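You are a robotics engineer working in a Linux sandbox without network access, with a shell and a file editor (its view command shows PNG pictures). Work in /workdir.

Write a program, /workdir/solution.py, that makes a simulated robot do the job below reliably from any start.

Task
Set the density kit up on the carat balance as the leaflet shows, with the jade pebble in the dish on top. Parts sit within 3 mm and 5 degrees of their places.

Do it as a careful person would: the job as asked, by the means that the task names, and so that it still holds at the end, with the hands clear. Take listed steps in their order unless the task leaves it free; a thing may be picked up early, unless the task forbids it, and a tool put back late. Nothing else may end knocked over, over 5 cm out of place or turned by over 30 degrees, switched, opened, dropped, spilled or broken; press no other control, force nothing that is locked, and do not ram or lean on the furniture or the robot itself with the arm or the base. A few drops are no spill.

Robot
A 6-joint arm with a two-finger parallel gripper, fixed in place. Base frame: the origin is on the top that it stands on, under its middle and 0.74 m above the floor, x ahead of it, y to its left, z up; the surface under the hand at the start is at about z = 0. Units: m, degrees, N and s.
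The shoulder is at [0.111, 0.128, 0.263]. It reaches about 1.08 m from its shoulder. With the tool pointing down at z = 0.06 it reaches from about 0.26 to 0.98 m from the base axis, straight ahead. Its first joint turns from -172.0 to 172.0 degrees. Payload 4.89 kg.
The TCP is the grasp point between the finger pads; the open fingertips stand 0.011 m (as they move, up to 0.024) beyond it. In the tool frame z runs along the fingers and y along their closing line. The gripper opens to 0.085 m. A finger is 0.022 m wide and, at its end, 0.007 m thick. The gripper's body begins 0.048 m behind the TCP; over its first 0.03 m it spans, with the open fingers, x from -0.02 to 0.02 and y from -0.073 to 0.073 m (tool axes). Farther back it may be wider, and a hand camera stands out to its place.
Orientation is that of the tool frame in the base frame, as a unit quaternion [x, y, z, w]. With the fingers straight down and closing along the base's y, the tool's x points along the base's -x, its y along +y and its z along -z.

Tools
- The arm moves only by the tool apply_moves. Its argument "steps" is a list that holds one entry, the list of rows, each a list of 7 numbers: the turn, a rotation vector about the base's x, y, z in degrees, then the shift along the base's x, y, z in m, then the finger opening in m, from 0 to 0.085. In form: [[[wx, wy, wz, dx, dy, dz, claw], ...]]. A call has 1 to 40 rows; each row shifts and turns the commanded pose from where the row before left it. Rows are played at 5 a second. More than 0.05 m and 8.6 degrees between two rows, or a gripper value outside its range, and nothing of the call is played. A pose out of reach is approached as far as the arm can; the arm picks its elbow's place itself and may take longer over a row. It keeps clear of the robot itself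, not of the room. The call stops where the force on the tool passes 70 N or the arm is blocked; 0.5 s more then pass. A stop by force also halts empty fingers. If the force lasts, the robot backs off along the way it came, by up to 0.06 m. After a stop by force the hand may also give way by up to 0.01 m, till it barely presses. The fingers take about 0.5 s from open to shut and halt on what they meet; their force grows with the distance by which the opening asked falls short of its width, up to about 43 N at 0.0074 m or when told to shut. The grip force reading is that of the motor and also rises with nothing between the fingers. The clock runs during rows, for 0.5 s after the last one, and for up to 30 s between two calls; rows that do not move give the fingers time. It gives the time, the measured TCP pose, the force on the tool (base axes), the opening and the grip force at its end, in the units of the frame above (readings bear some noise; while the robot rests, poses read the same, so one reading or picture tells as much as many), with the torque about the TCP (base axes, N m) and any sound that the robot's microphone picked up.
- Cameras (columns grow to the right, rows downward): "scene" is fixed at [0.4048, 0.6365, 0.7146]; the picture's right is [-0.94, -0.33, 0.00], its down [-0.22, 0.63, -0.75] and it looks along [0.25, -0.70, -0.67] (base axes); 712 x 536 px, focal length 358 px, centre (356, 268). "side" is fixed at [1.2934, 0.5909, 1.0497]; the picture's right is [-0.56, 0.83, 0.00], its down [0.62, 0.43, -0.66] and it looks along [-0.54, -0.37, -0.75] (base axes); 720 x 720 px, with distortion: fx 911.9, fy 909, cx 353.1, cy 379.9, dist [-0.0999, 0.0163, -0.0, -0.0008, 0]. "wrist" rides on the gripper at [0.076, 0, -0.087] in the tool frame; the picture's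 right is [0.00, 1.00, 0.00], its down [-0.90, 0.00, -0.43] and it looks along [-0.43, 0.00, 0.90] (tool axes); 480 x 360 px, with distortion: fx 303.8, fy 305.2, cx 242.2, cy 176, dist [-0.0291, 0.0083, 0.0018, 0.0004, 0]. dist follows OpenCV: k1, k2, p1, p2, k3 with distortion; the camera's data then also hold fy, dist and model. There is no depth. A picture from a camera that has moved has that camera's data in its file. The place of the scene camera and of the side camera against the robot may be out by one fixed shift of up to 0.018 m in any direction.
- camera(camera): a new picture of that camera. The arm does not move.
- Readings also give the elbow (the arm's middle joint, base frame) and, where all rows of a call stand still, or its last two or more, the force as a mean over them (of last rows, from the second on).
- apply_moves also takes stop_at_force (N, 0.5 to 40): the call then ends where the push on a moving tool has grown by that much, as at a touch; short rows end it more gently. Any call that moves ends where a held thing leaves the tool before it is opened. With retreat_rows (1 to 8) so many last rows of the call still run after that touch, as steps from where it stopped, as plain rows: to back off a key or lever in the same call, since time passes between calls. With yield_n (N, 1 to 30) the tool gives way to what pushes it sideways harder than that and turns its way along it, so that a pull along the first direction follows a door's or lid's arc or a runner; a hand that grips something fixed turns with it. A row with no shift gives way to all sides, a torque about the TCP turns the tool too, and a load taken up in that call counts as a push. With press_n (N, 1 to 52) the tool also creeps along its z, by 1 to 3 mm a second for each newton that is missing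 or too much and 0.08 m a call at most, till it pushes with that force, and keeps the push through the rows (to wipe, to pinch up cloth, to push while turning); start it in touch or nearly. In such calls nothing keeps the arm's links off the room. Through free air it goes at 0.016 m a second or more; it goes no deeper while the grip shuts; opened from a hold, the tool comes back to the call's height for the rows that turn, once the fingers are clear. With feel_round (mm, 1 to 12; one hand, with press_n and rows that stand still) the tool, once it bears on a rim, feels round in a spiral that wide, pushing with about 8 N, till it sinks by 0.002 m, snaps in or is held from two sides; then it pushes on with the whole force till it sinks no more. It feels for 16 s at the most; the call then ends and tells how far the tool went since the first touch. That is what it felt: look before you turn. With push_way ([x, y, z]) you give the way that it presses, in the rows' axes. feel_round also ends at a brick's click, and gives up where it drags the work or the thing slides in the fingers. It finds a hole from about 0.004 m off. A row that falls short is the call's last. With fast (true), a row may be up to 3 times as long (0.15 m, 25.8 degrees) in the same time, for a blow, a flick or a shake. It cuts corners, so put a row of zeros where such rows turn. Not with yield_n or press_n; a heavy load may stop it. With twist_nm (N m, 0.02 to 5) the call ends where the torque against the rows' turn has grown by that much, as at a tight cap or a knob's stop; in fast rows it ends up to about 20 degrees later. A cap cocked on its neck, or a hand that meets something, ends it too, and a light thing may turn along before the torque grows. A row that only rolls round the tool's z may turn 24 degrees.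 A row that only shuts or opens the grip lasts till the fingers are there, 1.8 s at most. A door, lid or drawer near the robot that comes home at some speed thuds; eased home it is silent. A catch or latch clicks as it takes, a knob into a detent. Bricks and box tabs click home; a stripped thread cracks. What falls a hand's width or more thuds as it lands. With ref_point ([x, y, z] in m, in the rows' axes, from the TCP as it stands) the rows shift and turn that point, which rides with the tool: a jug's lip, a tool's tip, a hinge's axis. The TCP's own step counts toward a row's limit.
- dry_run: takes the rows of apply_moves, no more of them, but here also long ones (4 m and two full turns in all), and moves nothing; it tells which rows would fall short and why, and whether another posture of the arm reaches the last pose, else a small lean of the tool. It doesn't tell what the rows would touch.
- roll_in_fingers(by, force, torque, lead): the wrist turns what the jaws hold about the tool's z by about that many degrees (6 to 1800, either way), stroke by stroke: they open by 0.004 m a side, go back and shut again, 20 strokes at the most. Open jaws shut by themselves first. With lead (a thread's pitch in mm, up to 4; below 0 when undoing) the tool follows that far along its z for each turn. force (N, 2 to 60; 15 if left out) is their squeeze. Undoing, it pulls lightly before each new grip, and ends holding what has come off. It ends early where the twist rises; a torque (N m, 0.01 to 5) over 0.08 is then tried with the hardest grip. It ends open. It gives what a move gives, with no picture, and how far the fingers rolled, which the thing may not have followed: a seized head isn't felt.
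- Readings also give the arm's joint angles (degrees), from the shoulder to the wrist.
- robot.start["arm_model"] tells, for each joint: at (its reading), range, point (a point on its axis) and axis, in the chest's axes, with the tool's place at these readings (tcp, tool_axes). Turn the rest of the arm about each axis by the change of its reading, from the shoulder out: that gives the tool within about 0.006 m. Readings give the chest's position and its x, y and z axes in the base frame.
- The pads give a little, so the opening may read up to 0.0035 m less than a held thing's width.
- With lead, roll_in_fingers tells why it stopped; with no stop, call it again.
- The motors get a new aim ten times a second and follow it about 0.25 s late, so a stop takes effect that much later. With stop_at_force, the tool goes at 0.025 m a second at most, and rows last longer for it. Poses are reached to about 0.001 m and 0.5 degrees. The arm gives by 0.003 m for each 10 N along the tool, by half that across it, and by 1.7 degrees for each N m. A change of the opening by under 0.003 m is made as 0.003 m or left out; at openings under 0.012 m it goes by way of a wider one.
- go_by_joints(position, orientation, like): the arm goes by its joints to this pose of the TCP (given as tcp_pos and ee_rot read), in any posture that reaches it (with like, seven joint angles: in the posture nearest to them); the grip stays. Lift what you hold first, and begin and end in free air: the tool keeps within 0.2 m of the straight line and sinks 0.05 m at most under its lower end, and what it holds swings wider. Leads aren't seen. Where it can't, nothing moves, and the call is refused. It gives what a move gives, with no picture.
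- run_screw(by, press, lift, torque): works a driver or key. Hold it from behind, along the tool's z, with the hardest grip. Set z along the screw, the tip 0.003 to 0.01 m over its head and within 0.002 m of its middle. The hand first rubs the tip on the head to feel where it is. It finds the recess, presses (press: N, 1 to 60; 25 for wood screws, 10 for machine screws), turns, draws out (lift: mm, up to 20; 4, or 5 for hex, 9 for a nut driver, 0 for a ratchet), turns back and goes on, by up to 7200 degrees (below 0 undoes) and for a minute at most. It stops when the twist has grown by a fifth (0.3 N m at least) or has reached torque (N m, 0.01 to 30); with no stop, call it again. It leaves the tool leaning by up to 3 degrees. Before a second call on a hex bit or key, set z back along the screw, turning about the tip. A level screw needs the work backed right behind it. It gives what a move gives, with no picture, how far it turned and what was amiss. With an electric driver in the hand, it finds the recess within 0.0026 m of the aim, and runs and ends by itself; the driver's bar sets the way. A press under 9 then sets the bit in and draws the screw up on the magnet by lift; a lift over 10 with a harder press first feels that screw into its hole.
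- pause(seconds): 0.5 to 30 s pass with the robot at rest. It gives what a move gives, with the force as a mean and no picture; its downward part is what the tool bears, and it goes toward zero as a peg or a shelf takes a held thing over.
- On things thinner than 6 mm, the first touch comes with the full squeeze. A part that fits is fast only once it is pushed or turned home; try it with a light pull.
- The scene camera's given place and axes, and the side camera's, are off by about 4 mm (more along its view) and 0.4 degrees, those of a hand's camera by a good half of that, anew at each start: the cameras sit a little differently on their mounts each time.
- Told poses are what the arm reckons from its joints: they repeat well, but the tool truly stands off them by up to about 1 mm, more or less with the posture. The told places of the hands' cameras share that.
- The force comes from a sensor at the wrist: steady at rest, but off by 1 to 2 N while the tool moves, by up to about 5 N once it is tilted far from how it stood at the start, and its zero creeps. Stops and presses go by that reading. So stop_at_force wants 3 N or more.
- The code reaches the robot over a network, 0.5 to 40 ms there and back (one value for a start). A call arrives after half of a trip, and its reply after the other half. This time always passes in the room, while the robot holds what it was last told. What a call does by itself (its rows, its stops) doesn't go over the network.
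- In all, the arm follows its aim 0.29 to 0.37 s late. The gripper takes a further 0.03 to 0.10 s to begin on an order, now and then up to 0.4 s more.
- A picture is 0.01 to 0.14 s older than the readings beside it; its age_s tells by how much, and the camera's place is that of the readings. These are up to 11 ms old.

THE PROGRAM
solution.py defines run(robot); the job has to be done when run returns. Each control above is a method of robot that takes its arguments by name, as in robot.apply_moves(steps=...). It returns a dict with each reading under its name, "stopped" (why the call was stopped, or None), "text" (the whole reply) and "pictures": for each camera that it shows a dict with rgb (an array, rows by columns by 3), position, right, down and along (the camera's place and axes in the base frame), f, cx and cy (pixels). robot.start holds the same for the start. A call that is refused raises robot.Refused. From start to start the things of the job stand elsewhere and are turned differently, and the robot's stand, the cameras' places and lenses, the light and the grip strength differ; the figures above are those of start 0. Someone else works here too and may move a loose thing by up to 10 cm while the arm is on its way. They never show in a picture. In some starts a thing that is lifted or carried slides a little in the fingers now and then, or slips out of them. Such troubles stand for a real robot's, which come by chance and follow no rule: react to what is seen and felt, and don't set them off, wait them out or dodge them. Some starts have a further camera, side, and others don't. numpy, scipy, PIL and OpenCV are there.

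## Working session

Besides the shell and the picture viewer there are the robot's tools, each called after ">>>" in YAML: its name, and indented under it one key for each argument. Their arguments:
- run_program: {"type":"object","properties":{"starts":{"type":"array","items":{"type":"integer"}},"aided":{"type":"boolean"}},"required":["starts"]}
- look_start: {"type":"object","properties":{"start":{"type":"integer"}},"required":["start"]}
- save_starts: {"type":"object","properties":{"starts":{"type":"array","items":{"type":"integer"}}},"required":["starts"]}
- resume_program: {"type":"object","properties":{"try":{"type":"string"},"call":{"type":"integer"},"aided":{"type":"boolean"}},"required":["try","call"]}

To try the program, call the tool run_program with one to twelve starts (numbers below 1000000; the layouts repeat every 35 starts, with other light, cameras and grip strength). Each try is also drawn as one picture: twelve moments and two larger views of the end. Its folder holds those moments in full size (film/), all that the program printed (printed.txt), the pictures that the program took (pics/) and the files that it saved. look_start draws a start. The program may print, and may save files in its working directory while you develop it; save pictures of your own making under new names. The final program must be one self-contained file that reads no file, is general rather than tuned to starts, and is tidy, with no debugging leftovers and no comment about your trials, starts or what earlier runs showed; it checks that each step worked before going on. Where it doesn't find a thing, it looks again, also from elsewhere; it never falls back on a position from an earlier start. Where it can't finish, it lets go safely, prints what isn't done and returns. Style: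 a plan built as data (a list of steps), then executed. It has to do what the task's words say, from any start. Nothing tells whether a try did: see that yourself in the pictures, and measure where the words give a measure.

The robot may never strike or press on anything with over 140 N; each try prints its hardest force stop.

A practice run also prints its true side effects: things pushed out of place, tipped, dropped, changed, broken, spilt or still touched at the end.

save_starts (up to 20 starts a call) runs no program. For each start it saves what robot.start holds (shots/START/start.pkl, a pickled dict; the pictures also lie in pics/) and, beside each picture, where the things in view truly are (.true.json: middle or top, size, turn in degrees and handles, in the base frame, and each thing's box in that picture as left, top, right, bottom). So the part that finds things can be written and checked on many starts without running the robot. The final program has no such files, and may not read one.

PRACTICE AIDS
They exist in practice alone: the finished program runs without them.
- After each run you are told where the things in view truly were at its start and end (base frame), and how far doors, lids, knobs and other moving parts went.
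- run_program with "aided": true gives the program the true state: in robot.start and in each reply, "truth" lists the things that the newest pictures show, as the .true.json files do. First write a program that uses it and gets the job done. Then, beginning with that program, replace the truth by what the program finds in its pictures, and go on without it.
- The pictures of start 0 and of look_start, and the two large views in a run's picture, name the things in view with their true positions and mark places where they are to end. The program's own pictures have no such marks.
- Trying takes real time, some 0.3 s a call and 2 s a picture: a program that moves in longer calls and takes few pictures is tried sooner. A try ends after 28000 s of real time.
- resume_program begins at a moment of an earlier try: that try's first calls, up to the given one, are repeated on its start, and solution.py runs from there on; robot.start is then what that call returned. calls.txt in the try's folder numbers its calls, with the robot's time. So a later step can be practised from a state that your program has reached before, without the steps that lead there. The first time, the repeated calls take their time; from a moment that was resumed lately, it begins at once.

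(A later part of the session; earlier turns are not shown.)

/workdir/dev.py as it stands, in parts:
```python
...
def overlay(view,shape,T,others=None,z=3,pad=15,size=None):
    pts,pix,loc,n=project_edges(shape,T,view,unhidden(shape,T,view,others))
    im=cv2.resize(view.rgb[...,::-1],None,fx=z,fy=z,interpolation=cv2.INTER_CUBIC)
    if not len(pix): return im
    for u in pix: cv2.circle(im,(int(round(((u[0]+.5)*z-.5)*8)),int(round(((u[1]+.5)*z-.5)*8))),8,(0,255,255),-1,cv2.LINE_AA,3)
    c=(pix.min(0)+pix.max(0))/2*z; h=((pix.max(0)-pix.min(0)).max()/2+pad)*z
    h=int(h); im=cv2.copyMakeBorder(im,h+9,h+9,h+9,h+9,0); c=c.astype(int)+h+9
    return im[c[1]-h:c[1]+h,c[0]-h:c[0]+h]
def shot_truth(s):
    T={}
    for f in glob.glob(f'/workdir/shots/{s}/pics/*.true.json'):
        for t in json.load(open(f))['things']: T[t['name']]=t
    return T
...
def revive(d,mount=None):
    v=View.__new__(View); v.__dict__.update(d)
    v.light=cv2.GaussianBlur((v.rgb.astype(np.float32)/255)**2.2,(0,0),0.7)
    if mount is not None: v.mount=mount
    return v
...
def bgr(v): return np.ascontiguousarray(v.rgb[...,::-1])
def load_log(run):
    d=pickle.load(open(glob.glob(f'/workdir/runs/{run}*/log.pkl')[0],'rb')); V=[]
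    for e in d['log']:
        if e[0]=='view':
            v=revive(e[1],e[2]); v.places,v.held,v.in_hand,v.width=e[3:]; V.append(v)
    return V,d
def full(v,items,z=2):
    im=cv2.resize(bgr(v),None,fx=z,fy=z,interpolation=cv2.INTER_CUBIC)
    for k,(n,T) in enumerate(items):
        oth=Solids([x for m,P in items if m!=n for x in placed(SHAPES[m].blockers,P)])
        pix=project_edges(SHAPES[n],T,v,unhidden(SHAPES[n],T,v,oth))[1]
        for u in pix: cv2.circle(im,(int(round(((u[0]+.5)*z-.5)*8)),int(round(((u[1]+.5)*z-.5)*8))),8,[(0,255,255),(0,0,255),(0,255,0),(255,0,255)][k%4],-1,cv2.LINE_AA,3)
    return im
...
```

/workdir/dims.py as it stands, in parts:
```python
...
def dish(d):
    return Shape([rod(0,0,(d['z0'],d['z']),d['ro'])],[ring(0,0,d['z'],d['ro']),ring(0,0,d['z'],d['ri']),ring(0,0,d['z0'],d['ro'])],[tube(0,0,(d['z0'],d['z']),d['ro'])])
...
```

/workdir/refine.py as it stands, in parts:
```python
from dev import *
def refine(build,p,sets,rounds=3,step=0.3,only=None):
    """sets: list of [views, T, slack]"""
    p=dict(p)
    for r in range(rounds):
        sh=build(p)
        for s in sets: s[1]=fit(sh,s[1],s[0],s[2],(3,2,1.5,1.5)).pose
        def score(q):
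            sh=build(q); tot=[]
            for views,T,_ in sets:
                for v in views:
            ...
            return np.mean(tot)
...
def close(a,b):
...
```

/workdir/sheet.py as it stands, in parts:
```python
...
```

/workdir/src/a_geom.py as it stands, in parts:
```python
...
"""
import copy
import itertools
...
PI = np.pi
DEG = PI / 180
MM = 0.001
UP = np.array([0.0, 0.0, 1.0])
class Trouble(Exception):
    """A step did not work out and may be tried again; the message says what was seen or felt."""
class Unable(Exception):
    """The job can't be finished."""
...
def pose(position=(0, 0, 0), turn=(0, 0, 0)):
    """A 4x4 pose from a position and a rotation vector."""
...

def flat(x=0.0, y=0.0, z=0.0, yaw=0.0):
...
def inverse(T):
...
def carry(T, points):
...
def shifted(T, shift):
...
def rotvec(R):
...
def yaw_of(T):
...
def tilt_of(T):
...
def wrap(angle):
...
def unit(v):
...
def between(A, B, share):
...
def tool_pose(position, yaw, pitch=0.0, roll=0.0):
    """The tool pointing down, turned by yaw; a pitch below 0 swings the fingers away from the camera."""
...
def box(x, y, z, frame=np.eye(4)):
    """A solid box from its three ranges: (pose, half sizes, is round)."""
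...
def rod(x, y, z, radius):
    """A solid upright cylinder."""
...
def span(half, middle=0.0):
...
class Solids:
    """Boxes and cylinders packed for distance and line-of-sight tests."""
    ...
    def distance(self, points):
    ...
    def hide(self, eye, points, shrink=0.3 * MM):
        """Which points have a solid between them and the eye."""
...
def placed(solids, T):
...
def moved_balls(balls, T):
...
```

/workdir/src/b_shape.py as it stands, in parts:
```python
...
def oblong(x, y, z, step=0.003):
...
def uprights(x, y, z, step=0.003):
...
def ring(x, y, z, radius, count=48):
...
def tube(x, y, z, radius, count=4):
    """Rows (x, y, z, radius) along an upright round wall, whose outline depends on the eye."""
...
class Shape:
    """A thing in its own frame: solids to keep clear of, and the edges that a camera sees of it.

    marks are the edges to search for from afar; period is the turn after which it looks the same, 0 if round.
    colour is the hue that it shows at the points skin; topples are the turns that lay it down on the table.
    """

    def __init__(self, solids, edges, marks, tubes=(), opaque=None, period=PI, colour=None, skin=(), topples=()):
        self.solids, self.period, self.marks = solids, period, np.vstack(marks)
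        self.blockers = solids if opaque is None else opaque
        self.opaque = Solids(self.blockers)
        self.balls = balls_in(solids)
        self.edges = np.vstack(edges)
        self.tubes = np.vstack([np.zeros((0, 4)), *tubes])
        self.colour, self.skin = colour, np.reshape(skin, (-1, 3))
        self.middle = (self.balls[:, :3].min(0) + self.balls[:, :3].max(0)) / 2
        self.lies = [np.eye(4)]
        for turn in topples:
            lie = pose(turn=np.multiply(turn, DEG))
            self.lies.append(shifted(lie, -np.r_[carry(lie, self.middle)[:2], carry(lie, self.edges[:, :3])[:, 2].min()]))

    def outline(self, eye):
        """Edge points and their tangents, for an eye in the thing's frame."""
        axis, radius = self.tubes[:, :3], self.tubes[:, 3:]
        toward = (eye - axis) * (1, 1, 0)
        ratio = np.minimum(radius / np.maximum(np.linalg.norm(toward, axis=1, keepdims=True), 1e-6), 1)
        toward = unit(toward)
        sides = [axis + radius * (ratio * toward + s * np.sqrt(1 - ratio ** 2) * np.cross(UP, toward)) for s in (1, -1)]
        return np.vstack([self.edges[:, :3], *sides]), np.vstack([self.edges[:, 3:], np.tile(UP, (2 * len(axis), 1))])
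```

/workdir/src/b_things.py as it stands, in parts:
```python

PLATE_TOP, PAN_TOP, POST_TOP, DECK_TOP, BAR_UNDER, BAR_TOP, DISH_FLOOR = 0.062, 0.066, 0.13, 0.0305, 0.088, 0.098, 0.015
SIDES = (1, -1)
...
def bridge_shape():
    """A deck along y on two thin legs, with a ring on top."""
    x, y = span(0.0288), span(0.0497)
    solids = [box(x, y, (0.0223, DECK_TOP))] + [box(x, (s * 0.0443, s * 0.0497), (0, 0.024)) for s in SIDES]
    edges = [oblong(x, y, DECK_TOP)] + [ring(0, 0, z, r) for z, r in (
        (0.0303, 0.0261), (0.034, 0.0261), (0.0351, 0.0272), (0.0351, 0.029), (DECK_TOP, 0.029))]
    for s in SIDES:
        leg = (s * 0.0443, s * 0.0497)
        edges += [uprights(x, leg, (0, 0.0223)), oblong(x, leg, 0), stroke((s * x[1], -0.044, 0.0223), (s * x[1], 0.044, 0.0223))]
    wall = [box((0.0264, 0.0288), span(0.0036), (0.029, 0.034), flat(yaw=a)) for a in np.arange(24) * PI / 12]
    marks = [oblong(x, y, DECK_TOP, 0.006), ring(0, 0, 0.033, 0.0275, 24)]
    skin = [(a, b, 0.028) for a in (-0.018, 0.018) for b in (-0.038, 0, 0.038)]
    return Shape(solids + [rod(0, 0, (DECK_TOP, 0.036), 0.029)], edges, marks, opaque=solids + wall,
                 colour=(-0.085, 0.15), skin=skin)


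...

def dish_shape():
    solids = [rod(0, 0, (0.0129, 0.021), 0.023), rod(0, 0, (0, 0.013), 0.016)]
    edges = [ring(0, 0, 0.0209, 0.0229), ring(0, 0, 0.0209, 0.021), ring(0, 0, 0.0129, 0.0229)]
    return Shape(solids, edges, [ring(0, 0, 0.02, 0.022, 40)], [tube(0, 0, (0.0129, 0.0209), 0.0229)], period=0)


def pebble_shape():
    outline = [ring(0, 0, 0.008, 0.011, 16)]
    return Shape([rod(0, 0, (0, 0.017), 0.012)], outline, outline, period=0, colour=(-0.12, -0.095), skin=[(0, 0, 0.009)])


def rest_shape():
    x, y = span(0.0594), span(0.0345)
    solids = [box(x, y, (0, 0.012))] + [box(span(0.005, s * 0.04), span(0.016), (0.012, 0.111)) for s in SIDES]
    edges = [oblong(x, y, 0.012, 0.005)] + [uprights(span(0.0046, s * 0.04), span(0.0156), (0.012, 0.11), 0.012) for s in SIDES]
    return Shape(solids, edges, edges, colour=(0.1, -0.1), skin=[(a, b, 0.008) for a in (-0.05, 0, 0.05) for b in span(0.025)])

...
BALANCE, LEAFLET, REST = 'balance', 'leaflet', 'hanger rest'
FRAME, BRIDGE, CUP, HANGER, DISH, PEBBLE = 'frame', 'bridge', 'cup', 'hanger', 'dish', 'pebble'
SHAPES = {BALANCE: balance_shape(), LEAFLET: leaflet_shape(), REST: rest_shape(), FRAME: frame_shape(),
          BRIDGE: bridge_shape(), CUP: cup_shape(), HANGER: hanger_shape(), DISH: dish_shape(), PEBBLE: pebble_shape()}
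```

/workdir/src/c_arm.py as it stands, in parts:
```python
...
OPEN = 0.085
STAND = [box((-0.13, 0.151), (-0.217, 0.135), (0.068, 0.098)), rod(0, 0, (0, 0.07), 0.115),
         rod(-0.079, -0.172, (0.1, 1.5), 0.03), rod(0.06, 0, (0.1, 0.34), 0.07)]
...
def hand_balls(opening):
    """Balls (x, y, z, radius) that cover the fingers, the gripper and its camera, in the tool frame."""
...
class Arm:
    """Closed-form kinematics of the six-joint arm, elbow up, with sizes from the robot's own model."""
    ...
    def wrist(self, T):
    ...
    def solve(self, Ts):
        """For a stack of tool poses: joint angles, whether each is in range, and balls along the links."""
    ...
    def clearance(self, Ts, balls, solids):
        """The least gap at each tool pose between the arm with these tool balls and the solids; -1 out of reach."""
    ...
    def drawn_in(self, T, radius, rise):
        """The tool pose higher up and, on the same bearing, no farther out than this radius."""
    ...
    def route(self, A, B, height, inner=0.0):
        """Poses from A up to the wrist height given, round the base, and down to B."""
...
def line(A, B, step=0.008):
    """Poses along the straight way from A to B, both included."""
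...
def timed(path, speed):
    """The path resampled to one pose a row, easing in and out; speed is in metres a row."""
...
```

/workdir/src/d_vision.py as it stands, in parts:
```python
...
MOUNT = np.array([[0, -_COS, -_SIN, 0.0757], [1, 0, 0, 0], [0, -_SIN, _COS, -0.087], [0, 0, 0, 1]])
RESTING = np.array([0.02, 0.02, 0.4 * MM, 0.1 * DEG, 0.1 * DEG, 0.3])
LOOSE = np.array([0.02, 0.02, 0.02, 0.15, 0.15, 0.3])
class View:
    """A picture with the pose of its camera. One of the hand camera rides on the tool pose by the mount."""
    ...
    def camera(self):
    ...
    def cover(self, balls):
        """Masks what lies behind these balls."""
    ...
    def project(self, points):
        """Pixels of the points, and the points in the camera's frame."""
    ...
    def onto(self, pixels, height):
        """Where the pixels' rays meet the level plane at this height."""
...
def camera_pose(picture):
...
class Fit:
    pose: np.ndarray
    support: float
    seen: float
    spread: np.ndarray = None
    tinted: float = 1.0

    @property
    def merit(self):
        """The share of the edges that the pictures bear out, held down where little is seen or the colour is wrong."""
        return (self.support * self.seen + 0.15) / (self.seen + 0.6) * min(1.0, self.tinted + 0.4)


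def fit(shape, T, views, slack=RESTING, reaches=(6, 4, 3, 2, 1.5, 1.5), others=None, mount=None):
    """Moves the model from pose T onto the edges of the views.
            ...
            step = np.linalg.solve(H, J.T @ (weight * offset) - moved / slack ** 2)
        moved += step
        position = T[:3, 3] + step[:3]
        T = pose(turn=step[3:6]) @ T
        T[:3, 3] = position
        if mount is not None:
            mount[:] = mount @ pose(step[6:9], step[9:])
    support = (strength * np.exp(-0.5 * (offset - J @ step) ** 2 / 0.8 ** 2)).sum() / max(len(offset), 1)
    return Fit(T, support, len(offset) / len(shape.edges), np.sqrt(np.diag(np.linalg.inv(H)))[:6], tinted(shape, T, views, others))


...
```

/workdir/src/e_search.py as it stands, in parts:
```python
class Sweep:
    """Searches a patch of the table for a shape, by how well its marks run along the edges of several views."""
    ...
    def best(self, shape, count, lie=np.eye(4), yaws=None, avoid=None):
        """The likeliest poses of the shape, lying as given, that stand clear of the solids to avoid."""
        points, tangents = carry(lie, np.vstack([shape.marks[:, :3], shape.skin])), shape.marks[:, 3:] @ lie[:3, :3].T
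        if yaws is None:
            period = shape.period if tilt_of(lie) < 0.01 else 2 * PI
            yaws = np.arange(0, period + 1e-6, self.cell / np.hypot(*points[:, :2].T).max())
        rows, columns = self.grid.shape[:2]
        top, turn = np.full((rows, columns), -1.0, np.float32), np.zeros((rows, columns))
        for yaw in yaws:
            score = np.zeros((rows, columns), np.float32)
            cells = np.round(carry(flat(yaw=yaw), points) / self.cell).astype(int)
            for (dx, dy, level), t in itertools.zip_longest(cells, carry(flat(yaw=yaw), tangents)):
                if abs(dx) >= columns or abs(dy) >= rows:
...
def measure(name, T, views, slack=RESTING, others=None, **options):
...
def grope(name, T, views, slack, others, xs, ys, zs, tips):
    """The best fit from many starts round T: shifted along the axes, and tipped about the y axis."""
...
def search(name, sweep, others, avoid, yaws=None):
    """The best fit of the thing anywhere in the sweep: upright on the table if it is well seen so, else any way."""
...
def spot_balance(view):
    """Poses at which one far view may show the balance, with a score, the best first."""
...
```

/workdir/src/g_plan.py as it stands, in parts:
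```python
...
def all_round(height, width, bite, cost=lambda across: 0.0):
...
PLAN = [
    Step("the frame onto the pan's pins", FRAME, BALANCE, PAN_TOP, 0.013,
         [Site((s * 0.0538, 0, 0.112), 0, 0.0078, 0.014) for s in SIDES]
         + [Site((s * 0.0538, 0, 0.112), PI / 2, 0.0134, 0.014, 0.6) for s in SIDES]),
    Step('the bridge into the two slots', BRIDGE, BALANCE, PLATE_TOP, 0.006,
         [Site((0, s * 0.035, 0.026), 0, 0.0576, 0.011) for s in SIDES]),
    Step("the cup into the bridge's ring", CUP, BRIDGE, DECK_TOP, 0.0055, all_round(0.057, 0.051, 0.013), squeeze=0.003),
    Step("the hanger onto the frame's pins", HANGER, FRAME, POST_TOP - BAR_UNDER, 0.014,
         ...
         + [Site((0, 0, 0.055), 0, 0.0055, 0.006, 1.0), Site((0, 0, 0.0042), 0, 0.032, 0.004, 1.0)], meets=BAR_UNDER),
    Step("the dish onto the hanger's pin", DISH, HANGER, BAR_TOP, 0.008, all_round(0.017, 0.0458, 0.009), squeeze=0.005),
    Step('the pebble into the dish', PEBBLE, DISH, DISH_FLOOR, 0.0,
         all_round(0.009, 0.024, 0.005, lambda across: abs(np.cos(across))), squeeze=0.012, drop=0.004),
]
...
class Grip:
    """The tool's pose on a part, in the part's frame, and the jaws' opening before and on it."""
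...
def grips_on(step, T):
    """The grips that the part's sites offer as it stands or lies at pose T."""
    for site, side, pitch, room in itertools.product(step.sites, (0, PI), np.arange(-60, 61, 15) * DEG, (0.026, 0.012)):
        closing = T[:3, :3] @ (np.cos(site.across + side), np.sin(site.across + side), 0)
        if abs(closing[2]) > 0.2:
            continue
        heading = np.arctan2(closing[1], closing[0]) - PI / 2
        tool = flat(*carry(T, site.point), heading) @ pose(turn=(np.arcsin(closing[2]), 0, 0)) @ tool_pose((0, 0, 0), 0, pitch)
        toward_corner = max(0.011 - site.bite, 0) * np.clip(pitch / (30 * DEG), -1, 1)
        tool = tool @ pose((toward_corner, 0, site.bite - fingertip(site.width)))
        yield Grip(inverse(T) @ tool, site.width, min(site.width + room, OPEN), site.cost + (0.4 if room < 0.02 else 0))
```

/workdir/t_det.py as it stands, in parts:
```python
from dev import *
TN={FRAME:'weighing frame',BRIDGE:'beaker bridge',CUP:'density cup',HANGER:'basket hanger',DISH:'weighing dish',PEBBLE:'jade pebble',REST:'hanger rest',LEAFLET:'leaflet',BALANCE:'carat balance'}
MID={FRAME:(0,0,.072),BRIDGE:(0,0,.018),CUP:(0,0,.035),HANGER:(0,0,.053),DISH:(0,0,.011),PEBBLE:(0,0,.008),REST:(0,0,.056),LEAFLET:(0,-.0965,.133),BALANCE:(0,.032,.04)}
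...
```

View /workdir/v/a.png

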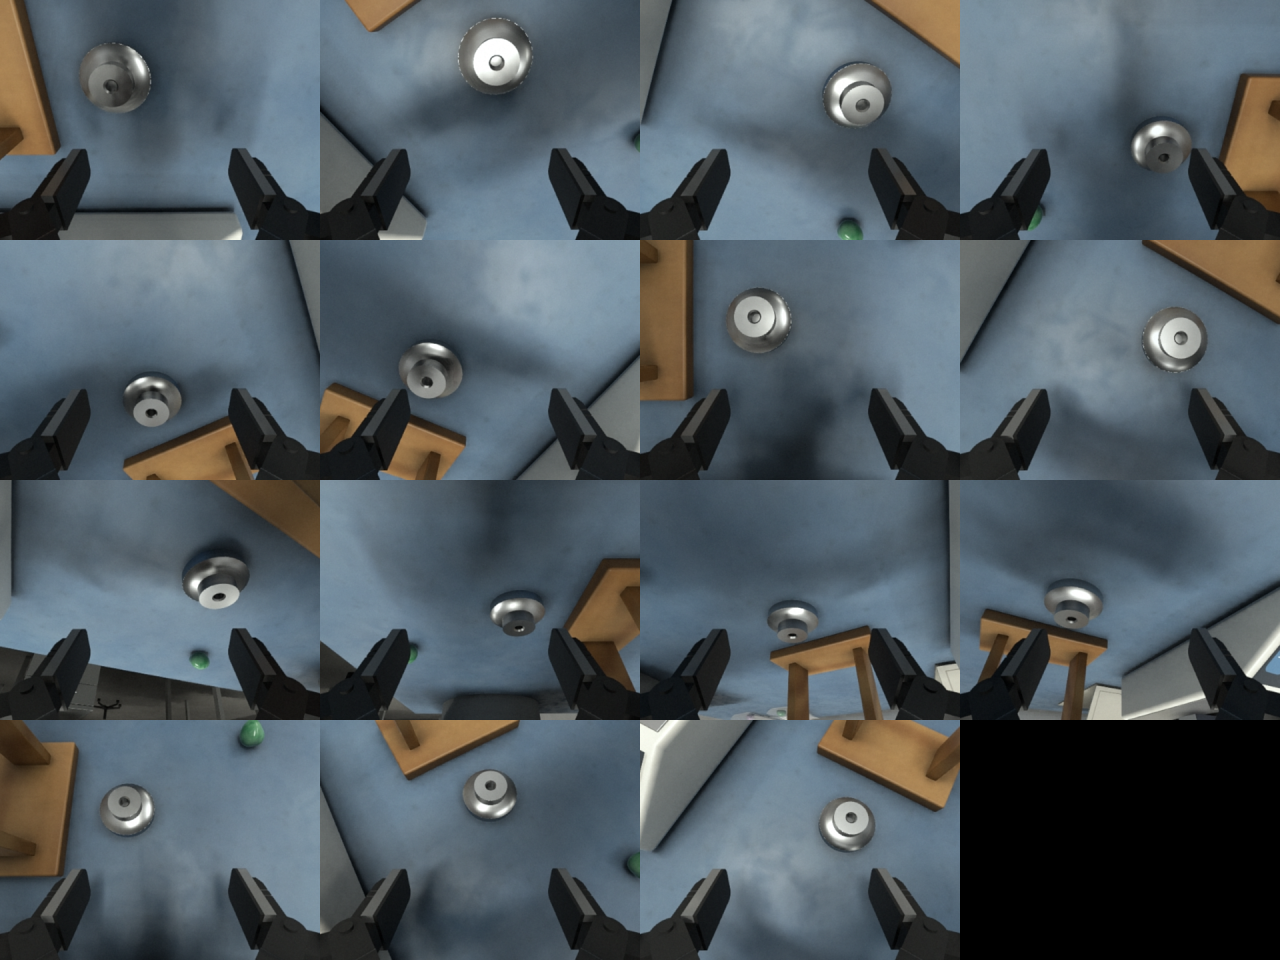

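```bash
cd /workdir && cat > t1.py <<'E'
from refine import *
out,t=pickle.load(open('runs/013_start1/out.pkl','rb'))
V=[revive(o) for o in out]
def build(p):
    p={k:v*MM for k,v in p.items()}
    solids = [rod(0, 0, (p['under'], p['floor']), p['R']), rod(0, 0, (0, p['under']), p['boss'])]
    wall=[box((p['ri']+.0002,p['R']-.0002),span(.0029),(p['floor']-.001,p['top']),flat(yaw=a)) for a in np.arange(24)*PI/12]
    edges = [ring(0, 0, p['top'], p['R']), ring(0, 0, p['top'], p['ri']), ring(0, 0, p['under'], p['R']),ring(0,0,p['floor'],p['ri']),
       ring(0,0,0,p['boss'],32),ring(0,0,p['under'],p['boss'],32),ring(0,0,0,p['sock'],16)]
    return Shape(solids, edges, [ring(0, 0, 0.02, 0.022, 40)], [tube(0, 0, (p['under'], p['top']), p['R']),tube(0,0,(0,p['under']),p['boss'])], solids+wall,period=0)
p=dict(R=22.9,ri=21,top=20.9,under=12.9,floor=15,boss=13,sock=4)
c=V[1].onto([[264,92]],.021)[0]; print(c)
T=pose((*c[:2],.021),(PI,0,0))
T=fit(build(p),T,V,RESTING,(10,8,6,4,3,2)).pose
t=shot_truth(0)['weighing dish']
R=RESTING*(1,1,.05,1,1,1)
T[2,3]=.021
V1,_=load_log('010_start1')
sets=[[V,T,R],[close(57,67),flat(*t['centre'][:2]),R],[V1[57:60],flat(*V1[59].places[DISH][:2,3]),R]]
p=refine(build,p,sets,5,0.5)
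sh=build(p)
ims=[cv2.resize(overlay(V[i],sh,sets[0][1],z=5,pad=6),(430,430)) for i in (1,2,4,8,10,13)]+[cv2.resize(overlay(sets[1][0][i],sh,sets[1][1],z=5,pad=6),(430,430)) for i in (1,4,8)]
cv2.imwrite('v/a.png',np.vstack([np.hstack(ims[i:i+3]) for i in range(0,9,3)]))
E
python3 t1.py
```

```text
[ 0.38370576 -0.01076068  0.021     ]
0.606 {'R': 22.9, 'ri': 21, 'top': 21.4, 'under': 12.9, 'floor': 16.0, 'boss': 13, 'sock': 4.5}
0.616 {'R': 22.9, 'ri': 21, 'top': 21.4, 'under': 13.2, 'floor': 15.7, 'boss': 13, 'sock': 4.5}
0.616 {'R': 22.9, 'ri': 21, 'top': 21.4, 'under': 13.02, 'floor': 15.7, 'boss': 13, 'sock': 4.5}
0.62 {'R': 22.9, 'ri': 20.89, 'top': 21.4, 'under': 13.13, 'floor': 15.7, 'boss': 13, 'sock': 4.5}
0.619 {'R': 22.9, 'ri': 20.89, 'top': 21.4, 'under': 13.13, 'floor': 15.7, 'boss': 12.9, 'sock': 4.4}
```

View /workdir/v/a.png

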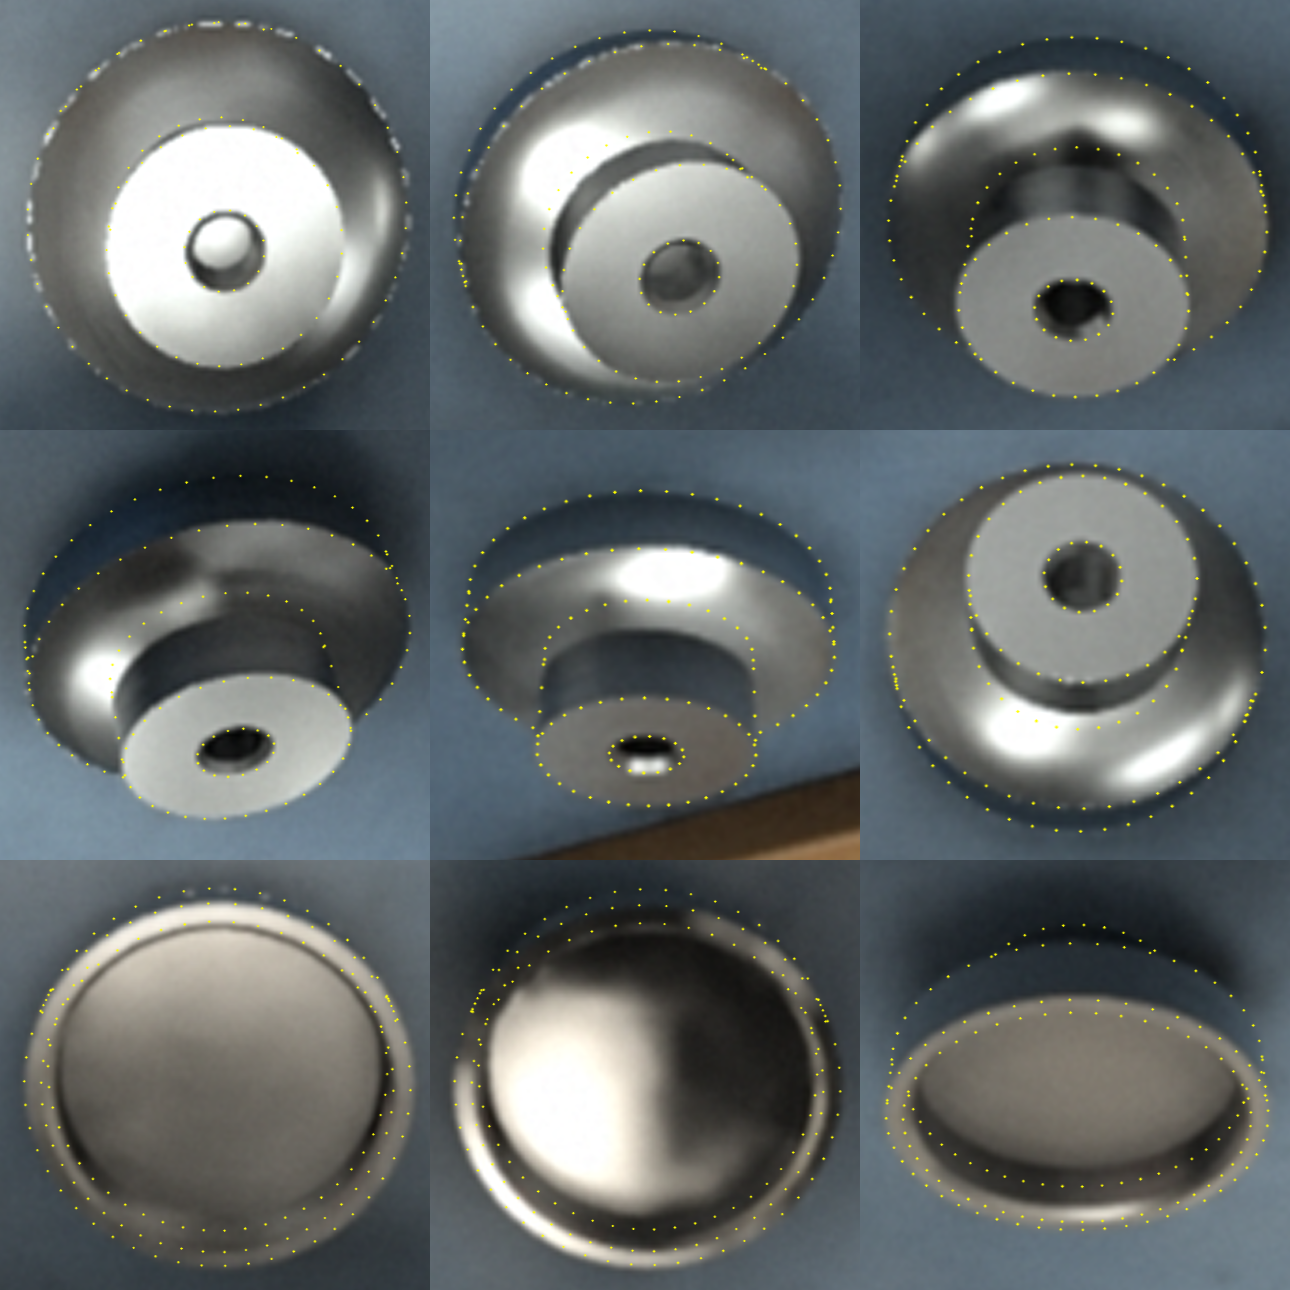

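```bash
cd /workdir && sed -i "s/ring(0,0,p\['floor'\],p\['ri'\])/ring(0,0,p['floor'],p['rf'])/; s/ring(0,0,p\['under'\],p\['boss'\],32)/ring(0,0,p['bt'],p['boss'],32)/; s/tube(0,0,(0,p\['under'\]),p\['boss'\])/tube(0,0,(0,p['bt']),p['boss'])/; s/floor=15,boss=13,sock=4)/floor=13.5,rf=20,boss=13,sock=4.4,bt=9)/; s/rod(0, 0, (p\['under'\], p\['floor'\]), p\['R'\])/rod(0, 0, (.0125,.0135), .021)/" t1.py && python3 t1.py
```

```text
[ 0.38370576 -0.01076068  0.021     ]
0.671 {'R': 22.9, 'ri': 21, 'top': 21.4, 'under': 12.9, 'floor': 13.0, 'rf': 20, 'boss': 13, 'sock': 4.4, 'bt': 9}
0.68 {'R': 22.9, 'ri': 21, 'top': 21.4, 'under': 13.2, 'floor': 13.0, 'rf': 20, 'boss': 13, 'sock': 4.4, 'bt': 9.3}
0.683 {'R': 22.9, 'ri': 20.82, 'top': 21.4, 'under': 13.2, 'floor': 13.18, 'rf': 20, 'boss': 13, 'sock': 4.4, 'bt': 9.12}
0.687 {'R': 22.9, 'ri': 20.93, 'top': 21.4, 'under': 13.2, 'floor': 13.18, 'rf': 20, 'boss': 13, 'sock': 4.51, 'bt': 9.12}
0.687 {'R': 22.9, 'ri': 20.93, 'top': 21.4, 'under': 13.2, 'floor': 13.18, 'rf': 20, 'boss': 13, 'sock': 4.41, 'bt': 9.22}
```

View /workdir/v/a.png

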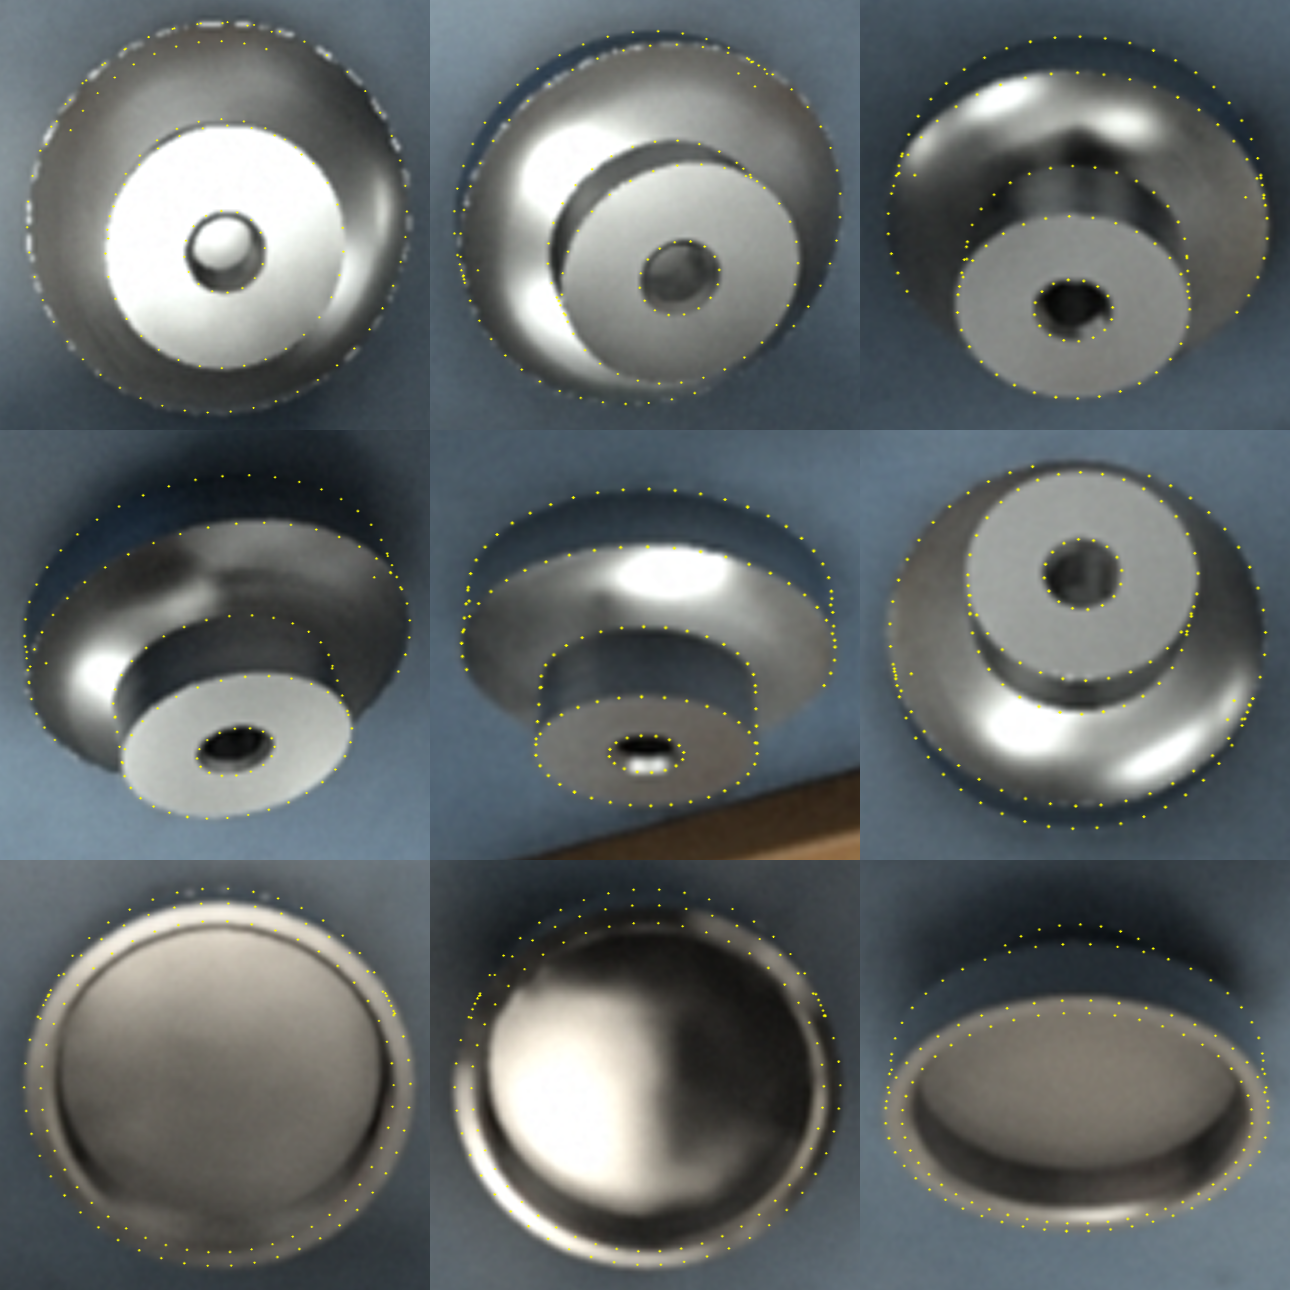

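```bash
cd /workdir && sed -i "s/rod(0, 0, (.0125,.0135), .021)/rod(0, 0, (.009,.0128), .0185)/; s/rod(0, 0, (0, p\['under'\]), p\['boss'\])/rod(0, 0, (0, .0091), p['boss'])/;s/(p\['floor'\]-.001,p\['top'\])/(.0132,p['top'])/" t1.py && python3 t1.py | tail -2
```

```text
0.609 {'R': 22.9, 'ri': 20.89, 'top': 21.4, 'under': 13.2, 'floor': 13.22, 'rf': 19.71, 'boss': 13, 'sock': 4.4, 'bt': 9.19}
0.608 {'R': 22.9, 'ri': 20.89, 'top': 21.5, 'under': 13.2, 'floor': 13.32, 'rf': 19.71, 'boss': 13, 'sock': 4.5, 'bt': 9.19}
```

```bash
cd /workdir
python3 - <<'E'
from dev import *
for s in [x for x in range(35) if x!=7]+[42]:
    T=shot_truth(s); t=T.get('jade pebble')
    if t: print(s,t['size'],t['centre'][2],t['tilt'],end=' | ')
E
cat > t1.py <<'E'
from dev import *
d=pickle.load(open('runs/006_start0/out.pkl','rb'))
print([ (i,e['name']) for i,e in enumerate(d) if i>80])
c=np.array(shot_truth(0)['jade pebble']['centre']); ims=[]
for e in d:
    if e['name']!='pebble': continue
    v=View(e['pic']); p=v.project(c[None])[0][0]
    im=cv2.copyMakeBorder(bgr(v),100,100,100,100,0); x,y=(p+100).astype(int)
    ims.append(cv2.resize(im[y-40:y+40,x-40:x+40],None,fx=3,fy=3,interpolation=cv2.INTER_CUBIC))
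while len(ims)%5: ims.append(ims[0]*0)
cv2.imwrite('v/a.png',np.vstack([np.hstack(ims[i:i+5]) for i in range(0,len(ims),5)]))
E
python3 t1.py
```

```text
0 [0.028, 0.023, 0.02] 0.008 29 | 1 [0.028, 0.023, 0.02] 0.008 29 | 2 [0.028, 0.023, 0.02] 0.008 29 | 3 [0.028, 0.023, 0.02] 0.008 29 | 4 [0.028, 0.023, 0.02] 0.008 29 | 5 [0.028, 0.023, 0.02] 0.008 29 | 6 [0.028, 0.023, 0.02] 0.008 29 | 8 [0.028, 0.023, 0.02] 0.008 29 | 9 [0.028, 0.023, 0.02] 0.008 29 | 10 [0.028, 0.023, 0.02] 0.008 29 | 11 [0.028, 0.023, 0.02] 0.008 29 | 12 [0.028, 0.023, 0.02] 0.008 29 | 13 [0.028, 0.023, 0.02] 0.008 29 | 14 [0.028, 0.023, 0.02] 0.008 29 | 15 [0.028, 0.023, 0.02] 0.008 29 | 16 [0.028, 0.023, 0.02] 0.008 29 | 17 [0.028, 0.023, 0.02] 0.008 29 | 18 [0.028, 0.023, 0.02] 0.008 29 | 19 [0.028, 0.023, 0.02] 0.008 29 | 20 [0.028, 0.023, 0.02] 0.008 29 | 21 [0.028, 0.023, 0.02] 0.008 29 | 22 [0.028, 0.023, 0.02] 0.008 29 | 23 [0.028, 0.023, 0.02] 0.008 29 | 24 [0.028, 0.023, 0.02] 0.008 29 | 25 [0.028, 0.023, 0.02] 0.008 29 | 26 [0.028, 0.023, 0.02] 0.008 29 | 27 [0.028, 0.023, 0.02] 0.008 29 | 28 [0.028, 0.023, 0.02] 0.008 29 | 29 [0.028, 0.023, 0.02] 0.008 29 | 30 [0.028, 0.023, 0.02] 0.008 29 | 31 [0.028, 0.023, 0.02] 0.008 29 | 32 [0.028, 0.023, 0.02] 0.008 29 | 33 [0.028, 0.023, 0.02] 0.008 29 | 34 [0.028, 0.023, 0.02] 0.008 29 | 42 [0.028, 0.023, 0.02] 0.008 29 | [(81, 'hanger'), (82, 'rest'), (83, 'rest'), (84, 'rest'), (85, 'rest'), (86, 'plate'), (87, 'plate'), (88, 'plate'), (89, 'leaflet'), (90, 'leaflet'), (91, 'leaflet'), (92, 'leaflet'), (93, 'fingers'), (94, 'fingers'), (95, 'fingers'), (96, 'fingers'), (97, 'fingers'), (98, 'fingers')]Traceback (most recent call last):
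  File "/workdir/t1.py", line 11, in <module>
    cv2.imwrite('v/a.png',np.vstack([np.hstack(ims[i:i+5]) for i in range(0,len(ims),5)]))
                          ~~~~~~~~~^^^^^^^^^^^^^^^^^^^^^^^^^^^^^^^^^^^^^^^^^^^^^^^^^^^^^^
    return _nx.concatenate(arrs, 0, dtype=dtype, casting=casting)
           ~~~~~~~~~~~~~~~^^^^^^^^^^^^^^^^^^^^^^^^^^^^^^^^^^^^^^^
ValueError: need at least one array to concatenate
```

```bash
cd /workdir && mkdir -p old && cp -r src old/src_a && python3 - <<'E'
def sub(f,a,b,n=1):
    s=open(f).read(); assert a in s,(f,a); open(f,'w').write(s.replace(a,b) if n==0 else s.replace(a,b,n))
# ---- shapes
sub('src/b_shape.py','''    marks are the edges to search for from afar; period is the turn after which it looks the same, 0 if round.
    colour is the hue that it shows at the points skin; topples are the turns that lay it down on the table.
    """

    def __init__(self, solids, edges, marks, tubes=(), opaque=None, period=PI, colour=None, skin=(), topples=()):
        self.solids, self.period, self.marks = solids, period, np.vstack(marks)
''','''    marks are the edges to search for from afar, undersides the further ones when it is upside down.
    period is the turn after which it looks the same, 0 if round; colour is the hue that it shows at the points skin.
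    topples are the turns that lay it down on the table, tips those from which it rocks upright by itself.
    """

    def __init__(self, solids, edges, marks, tubes=(), opaque=None, period=PI, colour=None, skin=(),
                 undersides=(), topples=(), tips=()):
        self.solids, self.period = solids, period
        self.marks, self.all_marks = np.vstack(marks), np.vstack([*marks, *undersides])
''')
sub('src/b_shape.py','''        self.lies = [np.eye(4)]
        for turn in topples:
            lie = pose(turn=np.multiply(turn, DEG))
            self.lies.append(shifted(lie, -np.r_[carry(lie, self.middle)[:2], carry(lie, self.edges[:, :3])[:, 2].min()]))
''','''        self.lies = [np.eye(4)] + [self.laid(pose(turn=np.multiply(turn, DEG))) for turn in topples]
        self.tips = [self.laid(pose(turn=np.multiply(turn, DEG))) for turn in tips]

    def laid(self, T):
        """The pose, turned as T is, in which the thing touches the table with its middle over the origin."""
        return shifted(T, -np.r_[carry(T, self.middle)[:2], carry(T, self.edges[:, :3])[:, 2].min()])
''')
sub('src/b_things.py','0.0305, 0.088, 0.098, 0.015','0.0305, 0.088, 0.098, 0.013')
sub('src/b_things.py','''                 colour=(-0.085, 0.15), skin=skin)''','''                 colour=(-0.085, 0.15), skin=skin, undersides=feet, topples=[(180, 0, 0), (90, 0, 0), (0, 90, 0)])''')
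sub('src/b_things.py','''    skin = [(a, b, 0.028) for a in (-0.018''','''    feet = [oblong(x, (s * 0.0443, s * 0.0497), 0, 0.006) for s in SIDES] + [uprights(x, span(0.047), (0, 0.024), 0.006)]
    skin = [(a, b, 0.028) for a in (-0.018''')
s=open('src/b_things.py').read()
a=s.index('def dish_shape'); b=s.index('def pebble_shape')
s=s[:a]+'''def dish_shape():
    """A shallow tray on a boss with a socket."""
    boss = rod(0, 0, (0, 0.0091), 0.013)
    solids = [rod(0, 0, (DISH_FLOOR, 0.0213), 0.023), rod(0, 0, (0.009, DISH_FLOOR), 0.017), boss]
    opaque = [boss, rod(0, 0, (0.0091, 0.0128), 0.0165), rod(0, 0, (0.0118, 0.0128), 0.0205)]
    opaque += [box((0.0205, 0.0227), span(0.0029), (0.0132, 0.0213), flat(yaw=a)) for a in np.arange(24) * PI / 12]
    edges = [ring(0, 0, z, r, count) for z, r, count in (
        (0.0213, 0.0229, 48), (0.0213, 0.0209, 48), (0.0131, 0.0229, 48), (0.0132, 0.0198, 32),
        (0, 0.013, 32), (0.0092, 0.013, 24), (0, 0.0044, 12))]
    tubes = [tube(0, 0, (0.0131, 0.0213), 0.0229), tube(0, 0, (0, 0.009), 0.013)]
    return Shape(solids, edges, [ring(0, 0, 0.02, 0.022, 40)], tubes, opaque, 0,
                 undersides=[ring(0, 0, 0, 0.013, 30), ring(0, 0, 0.013, 0.0229, 40)],
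                 topples=[(180, 0, 0), (53, 0, 0)], tips=[(75, 0, 0)])


'''+s[b:]
open('src/b_things.py','w').write(s)
sub('src/e_search.py','''        points, tangents = carry(lie, np.vstack([shape.marks[:, :3], shape.skin])), shape.marks[:, 3:] @ lie[:3, :3].T
        if yaws is None:
            period = shape.period if tilt_of(lie) < 0.01 else 2 * PI''','''        marks = shape.all_marks if tilt_of(lie) > 60 * DEG else shape.marks
        points, tangents = carry(lie, np.vstack([marks[:, :3], shape.skin])), marks[:, 3:] @ lie[:3, :3].T
        if yaws is None:
            period = shape.period if abs(lie[2, 2]) > 0.999 else 2 * PI''')
# ---- vision
sub('src/d_vision.py','    spread: np.ndarray = None\n','')
sub('src/d_vision.py','np.sqrt(np.diag(np.linalg.inv(H)))[:6], ','')
E
cat > src/f_rig.py <<'E'


# ---------------------------------------------------------------- moving and looking

TABLE = box(span(2), span(2), (-0.1, 0))
TRAVEL, CARRY, NEAR, CREEP = 0.04, 0.025, 0.005, 0.0006
MARGIN = 0.022


def told_pose(reply):
    return pose(reply['tcp_pos'], Rotation.from_quat(reply['ee_rot']).as_rotvec())


def apart(A, B):
    """The distance and the angle between two poses."""
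    return np.linalg.norm(A[:3, 3] - B[:3, 3]), np.linalg.norm(rotvec(A[:3, :3] @ B[:3, :3].T))


def heights(balls, T):
    """The lowest and the highest point of the balls at pose T."""
    z = carry(T, balls[:, :3])[:, 2]
    return (z - balls[:, 3]).min(), (z + balls[:, 3]).max()


class Rig:
    """The robot, with what it knows of the things round it. Speeds are in metres a row."""

    def __init__(self, robot):
        self.robot, self.arm = robot, Arm(robot.start)
        self.tool, self.width, self.claw = told_pose(robot.start), robot.start['gripper_width'], OPEN
        self.told_mount = inverse(self.tool) @ camera_pose(robot.start['pictures']['wrist'])
        self.mount = self.told_mount.copy()
        self.room, self.unseen, self.places, self.seated = list(STAND), [], {}, []
        self.held, self.in_hand, self.stopped = None, np.eye(4), None

    def things(self, without=(), opaque=False):
        return [solid for name, T in self.places.items() if name not in without
                for solid in placed(SHAPES[name].blockers if opaque else SHAPES[name].solids, T)]

    def solids(self, without=()):
        return self.room + self.unseen + self.things(without)

    def roof(self):
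        """The height of the tallest loose thing. The hand travels above it, as such things may get moved."""
        loose = {FRAME, REST} - {self.held, *self.seated}
        return max(heights(SHAPES[name].balls, np.eye(4))[1] for name in loose)

    def obstacles(self):
        return Solids([box(span(2), span(2), (-0.1, self.roof()))] + self.solids())

    def blockers(self, without=()):
        load = placed(SHAPES[self.held].blockers, self.tool @ self.in_hand) if self.held not in (None, *without) else []
        return Solids(STAND + load + self.things(without, opaque=True))

    def balls(self):
        hand = hand_balls(np.clip(self.width, 0, OPEN))
        return np.vstack([hand, moved_balls(SHAPES[self.held].balls, self.in_hand)]) if self.held else hand

    def play(self, poses, rest=2, **options):
        """Sends one row a pose, then rows that stand still. True if nothing stopped them."""
        chain = [self.tool, *poses]
        rows = [[*rotvec(B[:3, :3] @ A[:3, :3].T) / DEG, *(B[:3, 3] - A[:3, 3]), self.claw] for A, B in zip(chain, chain[1:])]
        rows += [[0] * 6 + [self.claw]] * rest
        for part in np.array_split(np.array(rows, float), 1 + (len(rows) - 1) // 40):
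            reply = self.robot.apply_moves(steps=[part.tolist()], **options)
            self.tool, self.width, self.stopped = told_pose(reply), reply['gripper_width'], reply['stopped']
            self.note('reply', '', reply)
            if self.stopped:
                return False
        return True

    def follow(self, path, speed, **options):
        if not self.play(timed(path, speed), **options) or apart(self.tool, path[-1])[0] > 0.008:
            raise Trouble(f'the arm stopped short of its aim ({self.stopped})')

    def move(self, B, speed=NEAR, **options):
        self.follow(line(self.tool, B), speed, **options)

    def settle(self, B, point=(0, 0, 0), tries=8):
        """Brings the tool to B more closely than one move does; this point of the tool counts most."""
        for attempt in range(tries):
            error = carry(B, point) - carry(self.tool, point)
            turned = apart(self.tool, B)[1] > (0.3 + 0.1 * attempt) * DEG
            if np.linalg.norm(error * (1, 1, 0.3)) < (0.4 + 0.05 * attempt) * MM and not turned:
                break
            goal = B if turned else shifted(self.tool, error)
            self.play([between(self.tool, goal, share) for share in (0.5, 1)])

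    def grip(self, opening):
        self.claw = float(np.clip(opening, 0, OPEN))
        self.play([], rest=5)

    def raised(self, T, rise):
        """The tool pose that much above T, or as far above it as the arm reaches."""
        column = np.array([shifted(T, UP * h) for h in np.linspace(0, max(rise, 0), 20)])
        return column[np.logical_and.accumulate(self.arm.solve(column[1:])[1]).sum()]

    def overhead(self, T, rise=0.0):
        """The tool pose from which to travel: above T by this rise at least, and clear of the roof."""
        return self.raised(T, max(rise, self.roof() + MARGIN + 0.002 - heights(self.balls(), T)[0]))

    def ascend(self, B):
        if B[2, 3] > self.tool[2, 3] + 0.003:
            self.move(B, CARRY / 2 if self.held else CARRY)

    def way(self, B):
        """The lowest path to B that keeps the margin from the obstacles, but for its two ends; else None."""
        A, balls, solids = self.tool, self.balls(), self.obstacles()
        ends = self.arm.clearance([A, B], balls, solids)
        lowest = min(self.arm.wrist(A)[2], self.arm.wrist(B)[2])
        for inner, height in itertools.product((0.0, 0.4), [None, *np.arange(lowest, 0.85, 0.02)]):
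            path = line(A, B) if height is None else self.arm.route(A, B, height, inner)
            stack = np.array(path)
            wanted = np.minimum.reduce([np.full(len(path), MARGIN)] + [
                gap - MM + 0.1 * np.linalg.norm(stack[:, :3, 3] - end[:3, 3], axis=1) for gap, end in zip(ends, (A, B))])
            roll = self.arm.solve(stack)[0][:, [0, 5]]
            if len(path) > 1 and np.abs(np.diff(roll, axis=0)).max() < 30 * DEG and all(
                    (self.arm.clearance(stack[first::4], balls, solids) >= wanted[first::4]).all()
                    for first in (2, 0, 1, 3) if first < len(path)):
                return path
        return None

    def travel(self, B):
        """Takes the tool to B over everything in between. False if there is no free way."""
        self.ascend(self.overhead(self.tool))
        path = self.way(B)
        if path is not None:
            self.follow(path, CARRY if self.held else TRAVEL)
        return path is not None

    def go(self, B):
        if not self.travel(B):
            raise Trouble('no free way was found for the arm')

    def look(self):
        picture = self.robot.camera(camera='wrist')['pictures']['wrist']
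        self.tool[:3, :3] = (camera_pose(picture) @ inverse(self.told_mount))[:3, :3]
        view = View(picture, self.tool.copy(), self.mount, np.clip(self.width, 0, OPEN))
        view.cover(np.c_[self.arm.solve(self.tool[None])[3][0], np.full(5, 0.075)])
        return view

    def look_round(self, points, distance, count, without=(), taken=()):
        """Views of the points from so many sides, clear of the things in between and unlike those taken."""
        points = np.atleast_2d(points)
        target = points.mean(0)
        gaze = self.mount[:3, :3] @ unit(np.array([0, -0.08, 1]))
        poses = []
        for yaw, pitch, far in itertools.product(np.arange(12) * 30 * DEG, (0, 15 * DEG, -15 * DEG), (1, 1.25, 1.45, 1.7)):
            T = tool_pose((0, 0, 0), yaw, pitch)
            poses.append((shifted(T, target - T[:3, :3] @ (far * distance * gaze + self.mount[:3, 3])), far, pitch))
        stack = np.array([T for T, _, _ in poses])
        eyes = (stack @ self.mount)[:, :3, 3]
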